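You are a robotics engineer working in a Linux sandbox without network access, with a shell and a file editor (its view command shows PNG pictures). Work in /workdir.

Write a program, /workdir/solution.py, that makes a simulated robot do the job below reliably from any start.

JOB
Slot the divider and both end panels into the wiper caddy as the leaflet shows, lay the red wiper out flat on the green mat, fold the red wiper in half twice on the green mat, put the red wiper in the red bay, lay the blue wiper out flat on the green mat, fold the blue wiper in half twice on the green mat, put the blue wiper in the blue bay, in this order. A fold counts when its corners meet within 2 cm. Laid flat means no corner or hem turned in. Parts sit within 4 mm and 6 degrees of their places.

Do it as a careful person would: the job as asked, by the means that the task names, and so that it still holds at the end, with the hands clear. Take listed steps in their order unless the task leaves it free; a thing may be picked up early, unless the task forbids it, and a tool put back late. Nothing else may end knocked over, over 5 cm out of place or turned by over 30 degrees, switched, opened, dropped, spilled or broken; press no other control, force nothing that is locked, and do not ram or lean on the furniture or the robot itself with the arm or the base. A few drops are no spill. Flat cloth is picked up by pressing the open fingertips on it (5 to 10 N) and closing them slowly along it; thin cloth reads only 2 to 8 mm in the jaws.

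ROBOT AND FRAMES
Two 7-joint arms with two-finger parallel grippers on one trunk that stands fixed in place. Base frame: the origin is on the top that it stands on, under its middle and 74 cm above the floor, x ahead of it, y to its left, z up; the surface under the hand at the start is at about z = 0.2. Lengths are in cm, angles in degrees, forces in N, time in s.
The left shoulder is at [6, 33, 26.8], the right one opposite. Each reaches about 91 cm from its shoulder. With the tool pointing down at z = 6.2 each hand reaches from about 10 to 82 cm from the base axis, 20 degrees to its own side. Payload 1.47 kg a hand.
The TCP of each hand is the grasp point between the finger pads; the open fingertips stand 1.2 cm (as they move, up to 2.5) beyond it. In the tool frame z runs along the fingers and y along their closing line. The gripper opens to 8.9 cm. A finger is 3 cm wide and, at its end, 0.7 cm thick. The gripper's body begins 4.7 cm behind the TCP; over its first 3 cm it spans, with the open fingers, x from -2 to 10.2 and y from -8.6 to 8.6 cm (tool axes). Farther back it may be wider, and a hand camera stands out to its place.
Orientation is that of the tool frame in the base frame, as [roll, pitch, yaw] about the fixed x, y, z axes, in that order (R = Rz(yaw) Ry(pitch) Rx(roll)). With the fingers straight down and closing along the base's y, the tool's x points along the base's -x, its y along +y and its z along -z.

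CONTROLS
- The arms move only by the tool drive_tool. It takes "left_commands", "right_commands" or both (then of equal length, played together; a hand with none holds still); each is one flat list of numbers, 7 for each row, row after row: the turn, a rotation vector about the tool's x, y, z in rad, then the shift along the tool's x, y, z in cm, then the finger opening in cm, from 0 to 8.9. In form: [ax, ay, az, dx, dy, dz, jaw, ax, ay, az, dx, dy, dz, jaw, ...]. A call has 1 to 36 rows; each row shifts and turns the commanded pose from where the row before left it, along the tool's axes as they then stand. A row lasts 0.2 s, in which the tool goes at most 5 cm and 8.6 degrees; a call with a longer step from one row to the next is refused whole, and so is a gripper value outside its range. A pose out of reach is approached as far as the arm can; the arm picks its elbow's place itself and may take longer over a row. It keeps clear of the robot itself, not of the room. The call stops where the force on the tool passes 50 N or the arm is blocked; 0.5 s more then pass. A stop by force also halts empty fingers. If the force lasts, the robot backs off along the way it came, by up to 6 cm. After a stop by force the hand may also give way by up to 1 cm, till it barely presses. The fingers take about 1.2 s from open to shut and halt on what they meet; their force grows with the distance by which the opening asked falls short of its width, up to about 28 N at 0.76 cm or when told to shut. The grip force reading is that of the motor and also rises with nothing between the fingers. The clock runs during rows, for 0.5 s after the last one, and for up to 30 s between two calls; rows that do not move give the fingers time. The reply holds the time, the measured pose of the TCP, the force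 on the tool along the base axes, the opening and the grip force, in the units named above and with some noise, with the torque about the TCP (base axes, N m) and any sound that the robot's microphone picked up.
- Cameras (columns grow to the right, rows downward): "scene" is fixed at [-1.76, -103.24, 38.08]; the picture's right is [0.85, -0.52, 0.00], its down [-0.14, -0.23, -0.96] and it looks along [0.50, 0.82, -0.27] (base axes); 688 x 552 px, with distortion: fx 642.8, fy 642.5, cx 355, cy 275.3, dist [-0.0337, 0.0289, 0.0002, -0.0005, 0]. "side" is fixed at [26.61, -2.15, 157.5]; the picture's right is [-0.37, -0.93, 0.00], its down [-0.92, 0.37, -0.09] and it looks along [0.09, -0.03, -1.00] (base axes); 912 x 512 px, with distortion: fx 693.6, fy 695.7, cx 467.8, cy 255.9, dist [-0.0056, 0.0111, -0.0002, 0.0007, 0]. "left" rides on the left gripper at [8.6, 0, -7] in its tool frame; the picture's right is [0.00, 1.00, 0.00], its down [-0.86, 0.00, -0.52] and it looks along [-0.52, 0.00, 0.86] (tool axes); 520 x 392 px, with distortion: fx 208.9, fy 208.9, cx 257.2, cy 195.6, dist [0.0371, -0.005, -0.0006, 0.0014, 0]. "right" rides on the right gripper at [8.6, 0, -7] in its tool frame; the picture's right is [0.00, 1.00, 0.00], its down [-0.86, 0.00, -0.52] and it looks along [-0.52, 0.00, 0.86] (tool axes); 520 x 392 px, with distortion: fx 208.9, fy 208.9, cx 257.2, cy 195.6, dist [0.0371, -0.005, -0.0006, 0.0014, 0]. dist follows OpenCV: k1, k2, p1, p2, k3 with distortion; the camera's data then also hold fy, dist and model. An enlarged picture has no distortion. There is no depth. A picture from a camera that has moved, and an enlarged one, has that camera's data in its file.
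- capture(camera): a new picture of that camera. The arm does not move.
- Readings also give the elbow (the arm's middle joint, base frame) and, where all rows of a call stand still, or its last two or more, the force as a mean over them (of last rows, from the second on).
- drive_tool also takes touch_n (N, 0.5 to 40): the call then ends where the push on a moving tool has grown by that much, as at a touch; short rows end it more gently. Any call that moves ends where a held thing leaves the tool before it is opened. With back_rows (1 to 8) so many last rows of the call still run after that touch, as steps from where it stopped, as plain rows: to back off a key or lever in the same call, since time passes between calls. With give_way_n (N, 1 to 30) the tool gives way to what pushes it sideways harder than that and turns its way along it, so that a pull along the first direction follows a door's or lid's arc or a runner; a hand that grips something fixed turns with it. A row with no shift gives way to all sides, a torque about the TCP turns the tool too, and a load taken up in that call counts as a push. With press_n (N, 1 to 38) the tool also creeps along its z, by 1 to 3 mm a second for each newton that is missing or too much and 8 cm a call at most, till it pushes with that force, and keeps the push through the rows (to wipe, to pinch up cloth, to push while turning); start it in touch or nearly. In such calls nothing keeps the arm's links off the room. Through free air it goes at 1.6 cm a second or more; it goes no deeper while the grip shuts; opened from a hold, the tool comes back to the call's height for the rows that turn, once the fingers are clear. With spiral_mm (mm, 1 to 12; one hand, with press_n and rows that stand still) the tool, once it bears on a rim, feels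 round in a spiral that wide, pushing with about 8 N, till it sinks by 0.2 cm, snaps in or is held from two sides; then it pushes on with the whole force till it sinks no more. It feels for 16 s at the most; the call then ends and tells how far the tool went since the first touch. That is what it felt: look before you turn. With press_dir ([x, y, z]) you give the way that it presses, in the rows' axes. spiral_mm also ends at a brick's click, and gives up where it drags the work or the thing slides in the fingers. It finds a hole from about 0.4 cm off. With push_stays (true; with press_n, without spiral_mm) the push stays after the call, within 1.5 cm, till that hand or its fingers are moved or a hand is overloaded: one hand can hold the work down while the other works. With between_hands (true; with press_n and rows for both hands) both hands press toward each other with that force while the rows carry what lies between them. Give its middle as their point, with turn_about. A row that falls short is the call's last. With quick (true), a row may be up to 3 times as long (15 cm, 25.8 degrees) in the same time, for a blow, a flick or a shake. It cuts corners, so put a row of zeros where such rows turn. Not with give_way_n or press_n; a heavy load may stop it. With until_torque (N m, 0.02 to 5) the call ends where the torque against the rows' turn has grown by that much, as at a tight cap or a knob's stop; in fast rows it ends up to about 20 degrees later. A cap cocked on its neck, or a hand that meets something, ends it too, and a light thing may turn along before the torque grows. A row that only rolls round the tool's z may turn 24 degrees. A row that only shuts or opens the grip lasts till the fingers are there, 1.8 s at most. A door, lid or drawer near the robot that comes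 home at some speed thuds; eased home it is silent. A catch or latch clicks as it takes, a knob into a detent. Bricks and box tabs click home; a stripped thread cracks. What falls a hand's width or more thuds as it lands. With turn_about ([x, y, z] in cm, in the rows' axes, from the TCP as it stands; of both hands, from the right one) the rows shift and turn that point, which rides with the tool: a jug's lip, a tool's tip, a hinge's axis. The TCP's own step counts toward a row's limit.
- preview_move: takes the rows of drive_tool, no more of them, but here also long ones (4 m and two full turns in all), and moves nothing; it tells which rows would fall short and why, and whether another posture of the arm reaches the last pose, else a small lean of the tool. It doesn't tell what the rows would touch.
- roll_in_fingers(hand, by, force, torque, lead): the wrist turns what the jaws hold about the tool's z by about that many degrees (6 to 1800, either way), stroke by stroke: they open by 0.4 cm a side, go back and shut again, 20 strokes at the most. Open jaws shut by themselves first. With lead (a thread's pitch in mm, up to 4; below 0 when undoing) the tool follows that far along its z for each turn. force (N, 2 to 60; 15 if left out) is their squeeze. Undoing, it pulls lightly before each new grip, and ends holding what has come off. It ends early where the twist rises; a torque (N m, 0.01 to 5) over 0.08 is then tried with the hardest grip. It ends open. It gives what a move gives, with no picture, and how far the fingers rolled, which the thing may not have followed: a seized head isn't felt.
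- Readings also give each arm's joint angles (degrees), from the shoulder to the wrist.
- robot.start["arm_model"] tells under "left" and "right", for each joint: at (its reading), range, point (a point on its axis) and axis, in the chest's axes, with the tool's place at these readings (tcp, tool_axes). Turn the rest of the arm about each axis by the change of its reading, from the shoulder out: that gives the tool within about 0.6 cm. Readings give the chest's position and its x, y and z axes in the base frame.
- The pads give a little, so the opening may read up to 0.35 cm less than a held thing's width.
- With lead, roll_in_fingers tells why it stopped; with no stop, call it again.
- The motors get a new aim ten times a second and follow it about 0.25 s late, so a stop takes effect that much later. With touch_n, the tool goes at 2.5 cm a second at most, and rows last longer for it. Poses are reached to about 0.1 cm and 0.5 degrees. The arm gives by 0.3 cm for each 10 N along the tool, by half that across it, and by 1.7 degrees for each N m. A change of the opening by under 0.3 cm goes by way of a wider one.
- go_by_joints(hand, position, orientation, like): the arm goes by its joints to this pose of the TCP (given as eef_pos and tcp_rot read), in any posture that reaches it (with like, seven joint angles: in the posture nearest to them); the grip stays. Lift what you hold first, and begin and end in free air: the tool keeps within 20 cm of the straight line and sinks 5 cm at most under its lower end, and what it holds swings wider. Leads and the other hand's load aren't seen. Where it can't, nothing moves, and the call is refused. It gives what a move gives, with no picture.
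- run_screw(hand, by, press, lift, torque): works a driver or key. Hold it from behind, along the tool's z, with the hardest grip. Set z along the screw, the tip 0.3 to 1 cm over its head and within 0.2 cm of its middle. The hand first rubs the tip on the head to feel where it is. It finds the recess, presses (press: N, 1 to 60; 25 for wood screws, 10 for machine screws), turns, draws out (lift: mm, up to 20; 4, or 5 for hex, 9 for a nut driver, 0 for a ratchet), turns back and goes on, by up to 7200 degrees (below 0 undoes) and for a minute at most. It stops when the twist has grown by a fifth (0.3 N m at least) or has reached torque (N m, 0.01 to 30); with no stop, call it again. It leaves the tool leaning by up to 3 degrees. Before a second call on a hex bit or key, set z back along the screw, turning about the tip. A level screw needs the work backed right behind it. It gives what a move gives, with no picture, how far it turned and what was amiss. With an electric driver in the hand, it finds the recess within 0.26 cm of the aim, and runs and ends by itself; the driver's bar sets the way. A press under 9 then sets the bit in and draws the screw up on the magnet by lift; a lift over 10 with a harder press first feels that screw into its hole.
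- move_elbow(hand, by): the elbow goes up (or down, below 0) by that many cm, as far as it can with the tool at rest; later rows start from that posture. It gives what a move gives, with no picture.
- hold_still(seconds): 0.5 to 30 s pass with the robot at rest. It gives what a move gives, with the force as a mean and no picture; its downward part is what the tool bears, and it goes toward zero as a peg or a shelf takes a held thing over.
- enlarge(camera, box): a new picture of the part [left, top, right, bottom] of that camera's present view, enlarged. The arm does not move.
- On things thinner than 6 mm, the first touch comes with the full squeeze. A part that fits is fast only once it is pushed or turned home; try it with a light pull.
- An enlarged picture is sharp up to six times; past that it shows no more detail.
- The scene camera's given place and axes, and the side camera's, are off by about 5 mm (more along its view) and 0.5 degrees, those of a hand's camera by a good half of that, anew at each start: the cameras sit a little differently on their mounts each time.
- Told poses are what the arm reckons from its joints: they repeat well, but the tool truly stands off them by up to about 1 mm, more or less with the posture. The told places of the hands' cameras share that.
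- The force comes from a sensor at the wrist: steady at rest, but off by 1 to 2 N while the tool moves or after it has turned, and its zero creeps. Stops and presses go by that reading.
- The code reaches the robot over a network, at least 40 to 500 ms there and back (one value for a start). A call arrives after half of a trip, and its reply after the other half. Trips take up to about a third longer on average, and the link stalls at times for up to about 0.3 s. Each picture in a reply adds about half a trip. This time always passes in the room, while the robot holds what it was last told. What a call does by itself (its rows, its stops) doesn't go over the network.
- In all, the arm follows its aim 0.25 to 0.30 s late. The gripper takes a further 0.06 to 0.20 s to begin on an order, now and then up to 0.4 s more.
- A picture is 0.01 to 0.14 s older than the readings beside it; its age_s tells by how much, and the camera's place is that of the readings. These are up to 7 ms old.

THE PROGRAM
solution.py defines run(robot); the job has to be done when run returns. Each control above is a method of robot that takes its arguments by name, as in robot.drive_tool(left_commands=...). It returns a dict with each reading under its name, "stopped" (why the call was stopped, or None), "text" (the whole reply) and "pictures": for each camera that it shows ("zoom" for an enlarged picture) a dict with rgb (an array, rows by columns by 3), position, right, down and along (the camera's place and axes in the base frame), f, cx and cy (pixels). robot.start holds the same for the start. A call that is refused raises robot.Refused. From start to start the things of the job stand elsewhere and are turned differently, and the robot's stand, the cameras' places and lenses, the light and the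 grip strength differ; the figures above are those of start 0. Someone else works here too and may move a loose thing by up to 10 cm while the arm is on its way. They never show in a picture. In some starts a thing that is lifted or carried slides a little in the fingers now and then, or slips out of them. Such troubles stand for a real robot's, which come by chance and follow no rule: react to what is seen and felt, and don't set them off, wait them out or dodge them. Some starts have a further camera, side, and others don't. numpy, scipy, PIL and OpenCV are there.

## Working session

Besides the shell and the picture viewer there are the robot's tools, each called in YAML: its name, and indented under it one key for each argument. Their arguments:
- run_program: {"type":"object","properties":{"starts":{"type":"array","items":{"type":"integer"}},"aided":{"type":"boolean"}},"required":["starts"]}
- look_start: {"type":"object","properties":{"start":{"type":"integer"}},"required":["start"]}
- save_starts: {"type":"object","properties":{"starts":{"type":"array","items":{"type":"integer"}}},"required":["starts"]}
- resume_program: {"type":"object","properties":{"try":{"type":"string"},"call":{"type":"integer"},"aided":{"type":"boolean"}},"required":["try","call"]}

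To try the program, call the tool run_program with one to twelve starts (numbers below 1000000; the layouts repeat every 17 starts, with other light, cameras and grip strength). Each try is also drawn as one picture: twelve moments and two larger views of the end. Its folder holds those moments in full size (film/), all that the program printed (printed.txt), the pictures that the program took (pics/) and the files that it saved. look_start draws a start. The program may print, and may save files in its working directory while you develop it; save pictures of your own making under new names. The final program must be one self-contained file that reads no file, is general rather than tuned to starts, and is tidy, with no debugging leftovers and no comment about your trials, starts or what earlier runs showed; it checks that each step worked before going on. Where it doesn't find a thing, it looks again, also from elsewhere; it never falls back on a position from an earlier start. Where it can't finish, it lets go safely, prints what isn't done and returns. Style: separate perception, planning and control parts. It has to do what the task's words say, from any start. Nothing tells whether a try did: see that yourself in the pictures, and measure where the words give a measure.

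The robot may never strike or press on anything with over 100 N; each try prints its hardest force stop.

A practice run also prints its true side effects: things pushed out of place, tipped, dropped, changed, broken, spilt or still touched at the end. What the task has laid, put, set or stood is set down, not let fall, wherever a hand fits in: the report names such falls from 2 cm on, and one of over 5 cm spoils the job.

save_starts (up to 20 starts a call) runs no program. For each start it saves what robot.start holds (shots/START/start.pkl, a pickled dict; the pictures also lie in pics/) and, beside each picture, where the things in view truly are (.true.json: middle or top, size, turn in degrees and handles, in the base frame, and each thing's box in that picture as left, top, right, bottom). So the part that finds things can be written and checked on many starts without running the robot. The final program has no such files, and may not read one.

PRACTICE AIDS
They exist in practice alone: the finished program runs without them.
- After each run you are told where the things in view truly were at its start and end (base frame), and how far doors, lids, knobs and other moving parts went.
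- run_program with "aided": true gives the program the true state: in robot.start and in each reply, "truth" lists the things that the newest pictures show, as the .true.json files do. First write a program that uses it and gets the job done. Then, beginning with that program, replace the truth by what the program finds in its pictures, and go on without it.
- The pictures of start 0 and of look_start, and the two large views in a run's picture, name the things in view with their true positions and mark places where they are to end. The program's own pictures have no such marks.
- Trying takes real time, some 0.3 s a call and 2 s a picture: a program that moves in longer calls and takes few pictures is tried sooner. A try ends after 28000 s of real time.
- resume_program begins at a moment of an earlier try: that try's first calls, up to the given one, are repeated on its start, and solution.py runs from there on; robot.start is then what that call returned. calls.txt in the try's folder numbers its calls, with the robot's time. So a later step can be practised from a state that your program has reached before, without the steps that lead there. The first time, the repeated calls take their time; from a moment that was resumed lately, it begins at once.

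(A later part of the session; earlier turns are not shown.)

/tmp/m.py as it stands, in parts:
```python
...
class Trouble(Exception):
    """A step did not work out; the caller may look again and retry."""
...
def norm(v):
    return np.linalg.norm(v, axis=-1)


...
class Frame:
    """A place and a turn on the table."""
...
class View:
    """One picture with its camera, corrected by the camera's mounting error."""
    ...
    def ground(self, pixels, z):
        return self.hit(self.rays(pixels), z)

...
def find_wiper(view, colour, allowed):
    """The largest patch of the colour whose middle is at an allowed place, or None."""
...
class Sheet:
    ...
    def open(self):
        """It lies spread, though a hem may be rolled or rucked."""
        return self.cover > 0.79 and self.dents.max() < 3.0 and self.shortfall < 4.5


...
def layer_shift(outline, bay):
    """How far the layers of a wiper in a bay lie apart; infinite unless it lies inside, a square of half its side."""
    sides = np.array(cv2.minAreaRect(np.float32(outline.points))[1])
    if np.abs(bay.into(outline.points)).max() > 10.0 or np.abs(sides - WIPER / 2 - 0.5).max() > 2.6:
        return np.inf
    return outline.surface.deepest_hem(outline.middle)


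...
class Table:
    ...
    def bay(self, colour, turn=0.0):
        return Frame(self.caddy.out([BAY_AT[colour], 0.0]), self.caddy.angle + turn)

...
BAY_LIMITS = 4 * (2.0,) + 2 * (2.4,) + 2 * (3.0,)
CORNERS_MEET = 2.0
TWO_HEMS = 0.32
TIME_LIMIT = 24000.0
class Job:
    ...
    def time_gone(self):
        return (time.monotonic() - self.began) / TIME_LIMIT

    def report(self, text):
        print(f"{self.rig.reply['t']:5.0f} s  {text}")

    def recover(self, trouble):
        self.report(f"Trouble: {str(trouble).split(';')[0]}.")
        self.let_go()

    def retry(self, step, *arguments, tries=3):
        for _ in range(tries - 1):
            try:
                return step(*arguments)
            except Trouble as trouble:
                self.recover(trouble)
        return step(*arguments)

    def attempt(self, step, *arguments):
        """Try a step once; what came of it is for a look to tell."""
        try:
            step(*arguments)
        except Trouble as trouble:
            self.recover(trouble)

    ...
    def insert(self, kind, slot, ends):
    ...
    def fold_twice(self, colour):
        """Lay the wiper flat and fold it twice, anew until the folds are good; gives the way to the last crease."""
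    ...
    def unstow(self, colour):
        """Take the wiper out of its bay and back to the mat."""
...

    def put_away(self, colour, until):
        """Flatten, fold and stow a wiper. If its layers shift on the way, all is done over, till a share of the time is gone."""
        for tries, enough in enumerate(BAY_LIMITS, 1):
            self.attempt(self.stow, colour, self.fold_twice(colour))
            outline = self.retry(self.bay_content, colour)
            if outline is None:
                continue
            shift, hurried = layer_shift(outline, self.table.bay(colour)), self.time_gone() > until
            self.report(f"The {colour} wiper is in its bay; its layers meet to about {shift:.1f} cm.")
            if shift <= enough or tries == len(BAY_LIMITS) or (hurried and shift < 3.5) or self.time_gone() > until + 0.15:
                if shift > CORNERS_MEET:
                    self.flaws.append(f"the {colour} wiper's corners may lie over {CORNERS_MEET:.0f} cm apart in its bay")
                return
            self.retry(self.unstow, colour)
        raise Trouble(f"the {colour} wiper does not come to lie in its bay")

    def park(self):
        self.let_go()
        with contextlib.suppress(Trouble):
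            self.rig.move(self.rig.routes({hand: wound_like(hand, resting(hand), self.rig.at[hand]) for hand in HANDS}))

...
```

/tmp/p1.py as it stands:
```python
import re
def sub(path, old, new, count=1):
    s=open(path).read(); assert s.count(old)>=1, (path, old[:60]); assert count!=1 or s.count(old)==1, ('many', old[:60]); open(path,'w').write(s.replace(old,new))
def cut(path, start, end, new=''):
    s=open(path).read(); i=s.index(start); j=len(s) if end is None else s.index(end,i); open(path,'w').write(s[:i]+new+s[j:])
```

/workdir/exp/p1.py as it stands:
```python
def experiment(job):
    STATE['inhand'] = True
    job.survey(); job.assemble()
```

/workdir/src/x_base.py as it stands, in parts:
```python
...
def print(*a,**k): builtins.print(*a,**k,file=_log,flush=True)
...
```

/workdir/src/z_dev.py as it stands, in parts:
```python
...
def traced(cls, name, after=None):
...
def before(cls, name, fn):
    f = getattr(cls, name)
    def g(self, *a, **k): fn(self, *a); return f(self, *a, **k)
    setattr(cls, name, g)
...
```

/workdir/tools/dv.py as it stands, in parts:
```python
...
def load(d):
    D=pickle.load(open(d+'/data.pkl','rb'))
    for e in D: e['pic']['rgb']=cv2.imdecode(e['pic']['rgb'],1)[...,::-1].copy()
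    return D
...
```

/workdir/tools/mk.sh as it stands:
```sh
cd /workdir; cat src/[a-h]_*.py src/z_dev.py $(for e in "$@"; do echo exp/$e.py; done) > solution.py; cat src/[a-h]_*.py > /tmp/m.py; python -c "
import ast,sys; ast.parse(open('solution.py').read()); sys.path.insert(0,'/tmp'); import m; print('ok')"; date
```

resume_program:
  try: "032_start13"
  call: 206
  aided: true

```text
start 13: the program ran to its end; ended at 396 s after 5 calls; force stops 1, the hardest at 50 N; side effects: none; picture: runs/048_start13/film.png
truly, at the start (base frame, cm): caddy end panel middle [15.7, -15.3, 4.3], turned -69.0 degrees; caddy divider middle [30.0, -14.8, 2.7], turned -59.0 degrees; caddy end panel middle [43.6, -18.2, 4.5], turned -58.0 degrees; red wiper middle [23.5, 27.7, 1.9], its own corners [[31.8, 20.2, 0.1], [28.6, 28.7, 0.1], [21.9, 35.6, 0.2], [25.2, 19.2, 0.4]], 21% lying open; green mat top [47.3, -19.0, 0.2], turned 90.0 degrees; red bay top [32.6, -41.0, 0.6], turned 90.0 degrees; blue wiper middle [51.0, 30.5, 1.6], its own corners [[53.9, 23.8, 0.1], [52.4, 30.8, 0.1], [49.4, 43.8, 0.1], [48.9, 27.7, 5.7]], 22% lying open; blue bay top [50.4, -41.0, 0.6], turned 90.0 degrees; wiper caddy middle [41.5, -41.0, 3.0], turned -90.0 degrees; wiper caddy leaflet middle [62.8, -8.8, 13.5], turned -89.0 degrees; red hose plug middle [32.2, -58.6, 0.8], turned 0.0 degrees
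truly, at the end (base frame, cm): caddy end panel middle [41.4, -60.7, 4.3], turned -70.0 degrees; caddy divider middle [29.7, -63.0, 2.4], turned -56.0 degrees; caddy end panel middle [24.4, -67.2, 1.0], turned -49.0 degrees; red wiper middle [34.9, -2.2, 0.3], its own corners [[21.2, -16.4, 0.5], [48.7, -15.6, 0.4], [48.3, 11.5, 0.3], [21.1, 11.4, 1.1]], 100% lying open; green mat top [47.3, -19.0, 0.2], turned 90.0 degrees; red bay top [32.6, -41.0, 0.6], turned 90.0 degrees; blue wiper middle [51.0, 30.5, 1.6], its own corners [[53.9, 23.8, 0.1], [52.4, 30.8, 0.1], [49.4, 43.8, 0.1], [48.9, 27.7, 5.7]], 22% lying open; blue bay top [50.4, -41.0, 0.6], turned 90.0 degrees; blue hose plug middle [36.6, -64.1, 0.8], turned 0.0 degrees; red hose plug middle [33.8, -58.4, 0.8], turned 6.0 degrees; yellow hose plug middle [40.2, -70.6, 0.8], turned 0.0 degrees; blue hose plug middle [26.3, -64.5, 0.8], turned -152.0 degrees; red hose plug middle [21.8, -59.3, 0.8], turned -150.0 degrees; wiper caddy middle [41.5, -41.0, 3.0], turned -90.0 degrees
```

```bash
cd /workdir; cp old/final_candidate2.py solution.py; cut -c1-220 runs/048_start13/log.txt; cat runs/048_start13/printed.txt
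```

```text
 389.1 > flatten red
 389.1 > let_go
 395.5 Traceback (most recent call last):
  File "solution.py", line 2498, in run
    try: _run(Spy(robot))
         ~~~~^^^^^^^^^^^^
  File "solution.py", line 2359, in run
    step()
    ~~~~^^
  File "solution.py", line 2512, in <lambda>
    yield 'experiment', lambda: experiment(job)
                                ~~~~~~~~~~^^^^^
  File "solution.py", line 2517, in experiment
    job.put_away('red', until=0.33)
    ~~~~~~~~~~~~^^^^^^^^^^^^^^^^^^^
  File "solution.py", line 2326, in put_away
    self.attempt(self.stow, colour, self.fold_twice(colour))
                                    ~~~~~~~~~~~~~~~^^^^^^^^
  File "solution.py", line 2273, in fold_twice
    sheet, creaseward = self.flatten(colour, creaseward), None
                        ~~~~~~~~~~~~^^^^^^^^^^^^^^^^^^^^
  File "solution.py", line 2413, in g
    try: r = f(self, *a, **k)
             ~^^^^^^^^^^^^^^^
  File "solution.py", line 2452, in g
    def g(self, *a, **k): fn(self, *a); return f(self, *a, **k)
                                               ~^^^^^^^^^^^^^^^
  File "solution.py", line 2223, in flatten
    outline = self.see_wiper(colour)
  File "solution.py", line 2452, in g
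    def g(self, *a, **k): fn(self, *a); return f(self, *a, **k)
                          ~~^^^^^^^^^^
  File "solution.py", line 2519, in _late
    if late(620): raise TimeoutError
                  ^^^^^^^^^^^^^^^^^^
TimeoutError

 395.5 end; real 8
```

```bash
cd /workdir; cat > exp/q1.py <<'E'
def experiment(job):
    STATE['t0'] = time.time()
    job.put_away('red', until=0.33)
def _late(s, *a):
    if time.time() - STATE['t0'] > 620: raise TimeoutError
before(Rig, 'follow', _late)
def _stop(s, *a): raise TimeoutError
before(Job, 'unstow', _stop)
traced(Job, 'report', lambda s, a, r: a[0])
Job.park = lambda s: None
E
sh tools/mk.sh r13 q1
```

```text
ok
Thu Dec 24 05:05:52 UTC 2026
```

resume_program:
  try: "032_start13"
  call: 206
  aided: true

```text
start 13: the program ran to its end; ended at 575 s after 87 calls; force stops 0; side effects: none; picture: runs/049_start13/film.png
truly, at the start (base frame, cm): caddy end panel middle [15.7, -15.3, 4.3], turned -69.0 degrees; caddy divider middle [30.0, -14.8, 2.7], turned -59.0 degrees; caddy end panel middle [43.6, -18.2, 4.5], turned -58.0 degrees; red wiper middle [23.5, 27.7, 1.9], its own corners [[31.8, 20.2, 0.1], [28.6, 28.7, 0.1], [21.9, 35.6, 0.2], [25.2, 19.2, 0.4]], 21% lying open; green mat top [47.3, -19.0, 0.2], turned 90.0 degrees; red bay top [32.6, -41.0, 0.6], turned 90.0 degrees; blue wiper middle [51.0, 30.5, 1.6], its own corners [[53.9, 23.8, 0.1], [52.4, 30.8, 0.1], [49.4, 43.8, 0.1], [48.9, 27.7, 5.7]], 22% lying open; blue bay top [50.4, -41.0, 0.6], turned 90.0 degrees; wiper caddy middle [41.5, -41.0, 3.0], turned -90.0 degrees; wiper caddy leaflet middle [62.8, -8.8, 13.5], turned -89.0 degrees; red hose plug middle [32.2, -58.6, 0.8], turned 0.0 degrees
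truly, at the end (base frame, cm): caddy end panel middle [41.4, -60.7, 4.3], turned -70.0 degrees; caddy divider middle [29.7, -63.0, 2.4], turned -56.0 degrees; caddy end panel middle [24.4, -67.2, 1.0], turned -49.0 degrees; red wiper middle [41.4, -2.5, 0.5], its own corners [[52.6, -15.4, 0.3], [51.2, 11.8, 0.3], [27.5, 10.5, 0.3], [28.6, -16.4, 0.4]], 89% lying open; green mat top [47.3, -19.0, 0.2], turned 90.0 degrees; red bay top [32.6, -41.0, 0.6], turned 90.0 degrees; blue wiper middle [51.0, 30.5, 1.6], its own corners [[53.9, 23.8, 0.1], [52.4, 30.8, 0.1], [49.4, 43.8, 0.1], [48.9, 27.7, 5.7]], 22% lying open; blue bay top [50.4, -41.0, 0.6], turned 90.0 degrees; wiper caddy middle [41.5, -41.0, 3.0], turned -90.0 degrees; wiper caddy leaflet middle [62.8, -8.8, 13.5], turned -89.0 degrees; red hose plug middle [33.8, -58.4, 0.8], turned 6.0 degrees
  392 s  The red wiper lies flat to about 0.5 cm.
  448 s  The red wiper is folded; its layers meet to about 0.8 cm.
  490 s  Trouble: the pinch missed a layer of the cloth.
```

```bash
cd /workdir; cp old/final_candidate2.py solution.py; cut -c1-260 runs/049_start13/log.txt; cat runs/049_start13/printed.txt
```

```text
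 389.1 > flatten red
 392.1   see_wiper #2 l cover 1.010 fault 0.5 dent [0.3, 0.3, 0.5, 0.1] ruck [0.0, 0.01, 0.0, 0.0] curl [0.1, 0.1, 0.5, 0.1] mat 0.98
         TRUE [[21.2, -16.4, 0.5], [48.7, -15.6, 0.4], [48.3, 11.5, 0.3], [21.1, 11.4, 1.1]] open 1.0 top 1.1 sides [27.5, 27.1, 27.2, 27.8] max 38.9
 392.1   report The red wiper lies flat to about 0.5 cm.
 392.1 > fold red
 394.0       joints l [68.8, -11.2, -12.2, 110.2, -2.3, 80.7, -136.0] 4.5s
 398.5       joints r [-30.3, -28.4, -6.8, 125.1, -3.1, 83.0, -117.0] 5.3s
 425.9   empty_handed l ok 0.24; r ok 0.24;
 425.9   layover 1 ahead [-0.0, 1.0] {'left': ([46.7, -1.7], -138, 0.24), 'right': ([22.8, -2.3], -120, 0.24)}
 448.0   see_wiper #4 l cover 0.512 fault 10.7 dent [0.2, 0.3, 0.2, 0.2] ruck [0.0, 0.15, 0.0, 0.01] curl [0.3, 0.2, 0.3, 0.2] mat 1.00
         TRUE [[23.4, -6.0, 0.9], [50.5, -4.9, 0.6], [51.0, -4.7, 0.3], [23.6, -5.9, 0.3]] open 0.51 top 1.5 sides [27.1, 0.6, 27.4, 0.6] max 27.6
 448.0   folded1 #4 misfit 0.8 depths [13.9, 13.8, 14.0] widths [27.9, 27.9] ang 92.5 true [[-6.6, 13.8, 0.9], [-6.7, -13.3, 0.6], [-6.5, -13.8, 0.3], [-6.5, 13.6, 0.3]] GAPS [0.6, 0.6, 26.9, 27.1, 27.4, 27.6]
 448.0   report The red wiper is folded; its layers meet to about 0.8 cm.
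 448.0 > fold red 0.32
 450.5       joints r [-39.8, -7.6, 0.2, 106.8, 0.1, 80.7, 129.6] 5.5s
 456.0       joints l [37.1, -7.7, 2.9, 106.9, 0.3, 80.6, 117.5] 5.8s
 489.1       ! stopped in row 3 (right hand): the held thing left the tool; the commanded pose is now the measured one
 490.5   empty_handed l ok 0.72; r MISS 0.00;
 490.5   TROUBLE in fold the pinch missed a layer of the cloth
 490.5   report Trouble: the pinch missed a layer of the cloth.
 490.5 > let_go
 499.7 > flatten red
 504.5       joints r [15.0, -12.8, 23.9, 110.8, 5.3, 81.2, 138.3] 3.1s
 510.1   see_wiper #6 r cover 0.462 fault 11.8 dent [0.6, 0.2, 1.1, 0.2] ruck [0.42, 0.23, 0.33, 0.01] curl [0.5, 0.5, 0.5, 1.0] mat 1.00
         TRUE [[24.3, -5.3, 1.1], [49.5, -4.0, 0.6], [50.2, -4.2, 0.3], [24.1, -5.5, 0.3]] open 0.48 top 2.6 sides [25.2, 0.8, 26.1, 0.8] max 26.1
 510.1   pair H at [[26.0, -2.4], [48.1, -1.3]] off [3.4, 3.1] w [4.2, 4.2] lays 0
 512.1       joints l [-37.7, -7.6, -1.6, 106.8, -0.3, 80.8, 47.8] 2.1s
 514.2       joints r [46.5, -7.5, 6.1, 106.8, 0.9, 80.8, 60.5] 2.5s
 537.9   empty_handed l ok 0.24; r ok 0.24;
 537.9    hang turn 87 [-16.9, 8.0]
 548.2   tauten 1.2 gap 25.1
 564.4       joints r [22.3, -7.6, 0.2, 107.0, 0.2, 80.5, -52.4] 2.1s
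 569.2   see_wiper #8 r cover 0.907 fault 2.0 dent [0.7, 0.3, 0.6, 0.3] ruck [0.0, 0.04, 0.01, 0.0] curl [0.3, 0.9, 0.5, 0.4] mat 1.00
         TRUE [[52.6, -15.4, 0.3], [51.2, 11.8, 0.3], [27.5, 10.5, 0.3], [28.6, -16.4, 0.4]] open 0.89 top 2.9 sides [27.2, 23.7, 26.9, 24.0] max 36.1
 575.2 Traceback (most recent call last):
  File "solution.py", line 2498, in run
    try: _run(Spy(robot))
         ~~~~^^^^^^^^^^^^
  File "solution.py", line 2359, in run
    step()
    ~~~~^^
  File "solution.py", line 2512, in <lambda>
    yield 'experiment', lambda: experiment(job)
                                ~~~~~~~~~~^^^^^
  File "solution.py", line 2518, in experiment
    job.put_away('red', until=0.33)
    ~~~~~~~~~~~~^^^^^^^^^^^^^^^^^^^
  File "solution.py", line 2326, in put_away
    self.attempt(self.stow, colour, self.fold_twice(colour))
                                    ~~~~~~~~~~~~~~~^^^^^^^^
  File "solution.py", line 2273, in fold_twice
    sheet, creaseward = self.flatten(colour, creaseward), None
                        ~~~~~~~~~~~~^^^^^^^^^^^^^^^^^^^^
  File "solution.py", line 2413, in g
    try: r = f(self, *a, **k)
             ~^^^^^^^^^^^^^^^
  File "solution.py", line 2452, in g
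    def g(self, *a, **k): fn(self, *a); return f(self, *a, **k)
                                               ~^^^^^^^^^^^^^^^
  File "solution.py", line 2230, in flatten
    if self.slide(colour, sheet, past):
       ~~~~~~~~~~^^^^^^^^^^^^^^^^^^^^^
  File "solution.py", line 2452, in g
    def g(self, *a, **k): fn(self, *a); return f(self, *a, **k)
                                               ~^^^^^^^^^^^^^^^
  File "solution.py", line 2210, in slide
    if any(map(self.stroke, slide_strokes(sheet, side, shift))):
       ~~~^^^^^^^^^^^^^^^^^^^^^^^^^^^^^^^^^^^^^^^^^^^^^^^^^^^^^
  File "solution.py", line 2413, in g
    try: r = f(self, *a, **k)
             ~^^^^^^^^^^^^^^^
  File "solution.py", line 2141, in stroke
    self.rig.stroke(paths)
    ~~~~~~~~~~~~~~~^^^^^^^
  File "solution.py", line 1879, in stroke
    self.touch_down({hand: start for hand, (start, _) in paths.items()}, force=STROKE_PRESS)
    ~~~~~~~~~~~~~~~^^^^^^^^^^^^^^^^^^^^^^^^^^^^^^^^^^^^^^^^^^^^^^^^^^^^^^^^^^^^^^^^^^^^^^^^^
  File "solution.py", line 1812, in touch_down
    self.press(grips, force)
    ~~~~~~~~~~^^^^^^^^^^^^^^
  File "solution.py", line 1807, in press
    self.move(grips, speed=0.5, touch_n=force)
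    ~~~~~~~~~^^^^^^^^^^^^^^^^^^^^^^^^^^^^^^^^^
  File "solution.py", line 1630, in move
    return self.follow(paths, **options)
           ~~~~~~~~~~~^^^^^^^^^^^^^^^^^^
  File "solution.py", line 2452, in g
    def g(self, *a, **k): fn(self, *a); return f(self, *a, **k)
                          ~~^^^^^^^^^^
  File "solution.py", line 2520, in _late
    if time.time() - STATE['t0'] > 620: raise TimeoutError
                                        ^^^^^^^^^^^^^^^^^^
TimeoutError

 575.2 end; real 621
  392 s  The red wiper lies flat to about 0.5 cm.
  448 s  The red wiper is folded; its layers meet to about 0.8 cm.
  490 s  Trouble: the pinch missed a layer of the cloth.
```

```bash
cd /workdir; cp old/src_047/e_plan.py src/e_plan.py; cat > /tmp/e3.py <<'E'
exec(open('/tmp/p1.py').read())
G='src/g_job.py'
cut(G,'    def put_away(self, colour, until):','    def park(self):','''    def empty_bay(self, colour):
        """Take the wiper out of its bay; tells whether that worked."""
        for _ in range(3):
            try:
                self.unstow(colour)
                return True
            except Trouble as trouble:
                self.recover(trouble)
            if self.retry(self.bay_content, colour) is None:
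                return True
        return False

    def worth_redoing(self, shift, until):
        """Whether there is time to do a wiper over: till a share of the time is gone, and longer for an untidy one."""
        return self.time_gone() < until + 0.15 * (shift > UNTIDY)

    def put_away(self, colour, until):
        """Flatten, fold and stow a wiper; if its layers shift on the way, all is done over."""
        for tries, enough in enumerate(BAY_LIMITS, 1):
            self.attempt(self.stow, colour, self.fold_twice(colour))
            outline = self.retry(self.bay_content, colour)
            if outline is None:
                continue
            shift = layer_shift(outline, self.table.bay(colour))
            self.report(f"The {colour} wiper is in its bay; its layers meet to about {shift:.1f} cm.")
            if shift > enough and tries < len(BAY_LIMITS) and self.worth_redoing(shift, until) and self.empty_bay(colour):
                continue
            if shift > CORNERS_MEET:
                self.flaws.append(f"the {colour} wiper's corners may lie over {CORNERS_MEET:.0f} cm apart in its bay")
            return
        raise Trouble(f"the {colour} wiper does not come to lie in its bay")

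''')
sub(G,'CORNERS_MEET = 2.0\n','CORNERS_MEET, UNTIDY = 2.0, 3.5\n')
E
python /tmp/e3.py; sh tools/mk.sh; cp /tmp/m.py old/final_candidate3.py
(timeout 60 python tools/mock.py 0 > /tmp/k0.txt 2>&1; BAD=1 timeout 70 python tools/mock.py 3 > /tmp/k1.txt 2>&1); cp old/final_candidate3.py solution.py
for f in /tmp/k0.txt /tmp/k1.txt; do echo == $f; grep -E "Traceback|Error|Done|Stopped|Not fully|in its bay;|Trouble|> unstow|end; real" $f | cut -c1-130 | tail -34; done
```

```text
ok
== /tmp/k0.txt
   38 s  Done: find the caddy.
   88 s  Done: slot in the divider at +0 cm.
  122 s  Done: slot in the end panel at +18 cm.
  168 s  Done: slot in the end panel at -18 cm.
  179 s  Done: measure the cleared mat.
  441 s  The red wiper is in its bay; its layers meet to about 0.2 cm.
  441 s  Done: flatten, fold and stow the red wiper.
  741 s  The blue wiper is in its bay; its layers meet to about 0.2 cm.
  741 s  Done: flatten, fold and stow the blue wiper.
 742.4 end; real 10
== /tmp/k1.txt
  733 s  The red wiper is in its bay; its layers meet to about inf cm.
 1014 s  The red wiper is in its bay; its layers meet to about inf cm.
 1294 s  The red wiper is in its bay; its layers meet to about inf cm.
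 1575 s  The red wiper is in its bay; its layers meet to about inf cm.
 1856 s  The red wiper is in its bay; its layers meet to about inf cm.
 2136 s  The red wiper is in its bay; its layers meet to about inf cm.
 2417 s  The red wiper is in its bay; its layers meet to about inf cm.
 2417 s  Done: flatten, fold and stow the red wiper.
 2723 s  The blue wiper is in its bay; its layers meet to about inf cm.
 3013 s  The blue wiper is in its bay; its layers meet to about inf cm.
 3303 s  The blue wiper is in its bay; its layers meet to about inf cm.
 3593 s  The blue wiper is in its bay; its layers meet to about inf cm.
 3883 s  The blue wiper is in its bay; its layers meet to about inf cm.
 4173 s  The blue wiper is in its bay; its layers meet to about inf cm.
 4463 s  The blue wiper is in its bay; its layers meet to about inf cm.
 4753 s  The blue wiper is in its bay; its layers meet to about inf cm.
 4753 s  Done: flatten, fold and stow the blue wiper.
Not fully done: the red wiper's corners may lie over 2 cm apart in its bay.
Not fully done: the blue wiper's corners may lie over 2 cm apart in its bay.
 457.2 > unstow red
 733.4 > unstow red
1013.8 > unstow red
1294.4 > unstow red
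1575.0 > unstow red
1855.6 > unstow red
2136.2 > unstow red
2722.8 > unstow blue
3012.8 > unstow blue
3302.8 > unstow blue
3592.8 > unstow blue
3882.8 > unstow blue
4172.8 > unstow blue
4462.8 > unstow blue
4754.6 end; real 32
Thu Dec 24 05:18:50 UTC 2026
```

```bash
cd /workdir; diff old/final_candidate.py solution.py; grep -n -E "truth|pickle|open\(|harness|STATE|lies_folded|TOP_LEAD|deadline" solution.py; python -c "
import ast,sys; ast.parse(open('solution.py').read()); import solution as s; print('import ok', s.TIME_LIMIT, callable(s.run))"; python -m pyflakes solution.py 2>&1 | head -5; wc -l solution.py
```

```text
557a558
> HEM_CONTRAST = 0.028
584a586,596
>     def deepest_hem(self, middle):
>         """How far inside the outline a crisp, straight edge runs: there an upper layer ends short of a lower one."""
>         deepest = 0.0
>         for angle in range(0, 180, 6):
>             xy = patch(middle, along(angle), (-9, 9), (-9, 9), step=0.1)
>             shade = ndimage.uniform_filter1d(self.at(self.shade, xy), 25, axis=0)
>             fine, broad = (ndimage.gaussian_filter1d(shade, blur, axis=1, order=1) for blur in (0.9, 3.0))
>             depth = ndimage.minimum_filter1d(self.at(self.depth, xy), 25, axis=0)
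>             deepest = max(deepest, float(depth[np.abs(fine - broad) > HEM_CONTRAST].max(initial=0.0)))
>         return deepest
> 
805,806c817,818
< def lies_folded(outline, bay, enough):
<     """Whether an outline lies within a bay and is a square of half a wiper's side."""
---
> def layer_shift(outline, bay):
>     """How far the layers of a wiper in a bay lie apart; infinite unless it lies inside, a square of half its side."""
808c820,822
<     return bool(np.abs(bay.into(outline.points)).max() < 10.0 and (np.abs(sides - WIPER / 2 - 0.5) < enough + 1.0).all())
---
>     if np.abs(bay.into(outline.points)).max() > 10.0 or np.abs(sides - WIPER / 2 - 0.5).max() > 2.6:
>         return np.inf
>     return outline.surface.deepest_hem(outline.middle)
1868c1882,1884
< FOLD_LIMITS = (1.8, 1.8, 1.8, 2.0, 2.0, 2.4, 3.0)
---
> FOLD_LIMITS = 5 * (1.8,) + 7 * (2.0,) + 2 * (2.4, 3.0)
> BAY_LIMITS = 4 * (2.0,) + 2 * (2.4,) + 2 * (3.0,)
> CORNERS_MEET, UNTIDY = 2.0, 3.5
1876c1892,1895
<         self.loose, self.deadline = [], time.monotonic() + TIME_LIMIT
---
>         self.loose, self.flaws, self.began = [], [], time.monotonic()
> 
>     def time_gone(self):
>         return (time.monotonic() - self.began) / TIME_LIMIT
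2195c2214
<             if time.monotonic() > self.deadline:
---
>             if self.time_gone() > 1:
2226a2246,2247
>             if rig.shut(HANDS) or rig.opening(next(iter(fold.hold.pinches))) < least:
>                 raise Trouble("the pinch missed a layer of the cloth")
2228,2230c2249
<             rig.touch_down(fold.hold.grips())
<         if rig.shut(HANDS) or rig.opening(next(iter(fold.hold.pinches))) < least:
<             raise Trouble("the pinch missed a layer of the cloth")
---
>             rig.pinch(fold.hold.grips(), dict.fromkeys(HANDS, np.zeros(2)))
2237c2256
<         outline = self.see_wiper(colour)
---
>         outline = self.retry(self.see_wiper, colour)
2252c2271
<                 creaseward = self.fold(colour, second_folds(self.table, strip, colour), TWO_HEMS * (enough < 2.0))
---
>                 creaseward = self.fold(colour, second_folds(self.table, strip, colour), TWO_HEMS * (enough < CORNERS_MEET))
2266c2285,2286
<         for hand, sweep, way, ahead in stowing_ways(table, colour, read_folded(self.see_wiper(colour), creaseward)):
---
>         folded = read_folded(self.retry(self.see_wiper, colour), creaseward)
>         for hand, sweep, way, ahead in stowing_ways(table, colour, folded):
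2297,2301c2317,2336
<     def put_away(self, colour):
<         """Flatten, fold and stow a wiper; what goes wrong on the way is done over from the start."""
<         for enough in (1.3, 1.6, 1.9):
<             creaseward = self.fold_twice(colour)
<             self.attempt(self.stow, colour, creaseward)
---
>     def empty_bay(self, colour):
>         """Take the wiper out of its bay; tells whether that worked."""
>         for _ in range(3):
>             try:
>                 self.unstow(colour)
>                 return True
>             except Trouble as trouble:
>                 self.recover(trouble)
>             if self.retry(self.bay_content, colour) is None:
>                 return True
>         return False
> 
>     def worth_redoing(self, shift, until):
>         """Whether there is time to do a wiper over: till a share of the time is gone, and longer for an untidy one."""
>         return self.time_gone() < until + 0.15 * (shift > UNTIDY)
> 
>     def put_away(self, colour, until):
>         """Flatten, fold and stow a wiper; if its layers shift on the way, all is done over."""
>         for tries, enough in enumerate(BAY_LIMITS, 1):
>             self.attempt(self.stow, colour, self.fold_twice(colour))
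2303,2307c2338,2347
<             if outline and lies_folded(outline, self.table.bay(colour), enough):
<                 return
<             if outline:
<                 self.retry(self.unstow, colour)
<         raise Trouble(f"the {colour} wiper does not come to lie folded in its bay")
---
>             if outline is None:
>                 continue
>             shift = layer_shift(outline, self.table.bay(colour))
>             self.report(f"The {colour} wiper is in its bay; its layers meet to about {shift:.1f} cm.")
>             if shift > enough and tries < len(BAY_LIMITS) and self.worth_redoing(shift, until) and self.empty_bay(colour):
>                 continue
>             if shift > CORNERS_MEET:
>                 self.flaws.append(f"the {colour} wiper's corners may lie over {CORNERS_MEET:.0f} cm apart in its bay")
>             return
>         raise Trouble(f"the {colour} wiper does not come to lie in its bay")
2319,2320c2359,2360
<         for colour in BAY_AT:
<             yield f"flatten, fold and stow the {colour} wiper", lambda colour=colour: self.put_away(colour)
---
>         yield "flatten, fold and stow the red wiper", lambda: self.put_away("red", until=0.33)
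>         yield "flatten, fold and stow the blue wiper", lambda: self.put_away("blue", until=0.66)
2335a2376,2377
>     for flaw in job.flaws:
>         print(f"Not fully done: {flaw}.")
715:    def open(self):
import ok 24000.0 True
python3.13: No module named pyflakes
2377 solution.py
```

```bash
cd /workdir; python - <<'E'
exec(open('/tmp/p1.py').read())
sub('src/g_job.py','''            self.report(f"The {colour} wiper is in its bay; its layers meet to about {shift:.1f} cm.")
''','''            state = f"its layers meet to about {shift:.1f} cm" if np.isfinite(shift) else "it does not lie folded"
            self.report(f"The {colour} wiper is in its bay; {state}.")
''')
E
sh tools/mk.sh; timeout 60 python tools/mock.py 5 > /tmp/k0.txt 2>&1; cp /tmp/m.py solution.py; cp /tmp/m.py old/final.py
grep -E "Traceback|Error|Done|Stopped|Not fully|in its bay;|end; real" /tmp/k0.txt | cut -c1-120
python - <<'E'
import sys,pickle,numpy as np
sys.path.insert(0,'/workdir'); import solution as S
rows=[]
for gap,name,c,J,err in pickle.load(open('/tmp/bays.pkl','rb')):
    v=S.View(J,'left',err); mid=v.ground(np.array([[v.rgb.shape[1]/2,v.rgb.shape[0]/2]]),.5)[0]
    o=S.find_wiper(v,c,lambda xy:S.norm(xy-mid)<12); rows.append((gap,S.layer_shift(o,S.Frame(o.middle,0.0))))
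print('passed at 2.0:',[g for g,s in rows if s<=2.0],'of',len(rows))
E
grep -c -E "development harness|STATE|pickle|truth" solution.py; tail -22 solution.py
```

```text
ok
   33 s  Done: find the caddy.
   92 s  Done: slot in the divider at +0 cm.
  126 s  Done: slot in the end panel at +18 cm.
  174 s  Done: slot in the end panel at -18 cm.
  184 s  Done: measure the cleared mat.
  444 s  The red wiper is in its bay; its layers meet to about 0.2 cm.
  444 s  Done: flatten, fold and stow the red wiper.
  741 s  The blue wiper is in its bay; its layers meet to about 0.2 cm.
  741 s  Done: flatten, fold and stow the blue wiper.
 743.0 end; real 7
passed at 2.0: [1.1, 1.2, 1.7, 1.8, 2.1, 2.2] of 37
0
        for kind, slot in SLOTS:
            yield f"slot in the {kind} at {slot:+.0f} cm", lambda kind=kind, slot=slot: self.fit_panel(kind, slot)
        yield "measure the cleared mat", lambda: self.retry(self.look_over_mat)
        yield "flatten, fold and stow the red wiper", lambda: self.put_away("red", until=0.33)
        yield "flatten, fold and stow the blue wiper", lambda: self.put_away("blue", until=0.66)


def run(robot):
    job = Job(robot)
    to_do = list(job.steps())
    try:
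        while to_do:
            name, step = to_do[0]
            step()
            job.report(f"Done: {name}.")
            del to_do[0]
    except (Trouble, OutOfTime) as trouble:
        print(f"Stopped: {trouble}. Not done: {'; '.join(name for name, _ in to_do)}.")
    finally:
        job.park()
    for flaw in job.flaws:
        print(f"Not fully done: {flaw}.")
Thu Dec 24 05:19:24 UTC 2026
```

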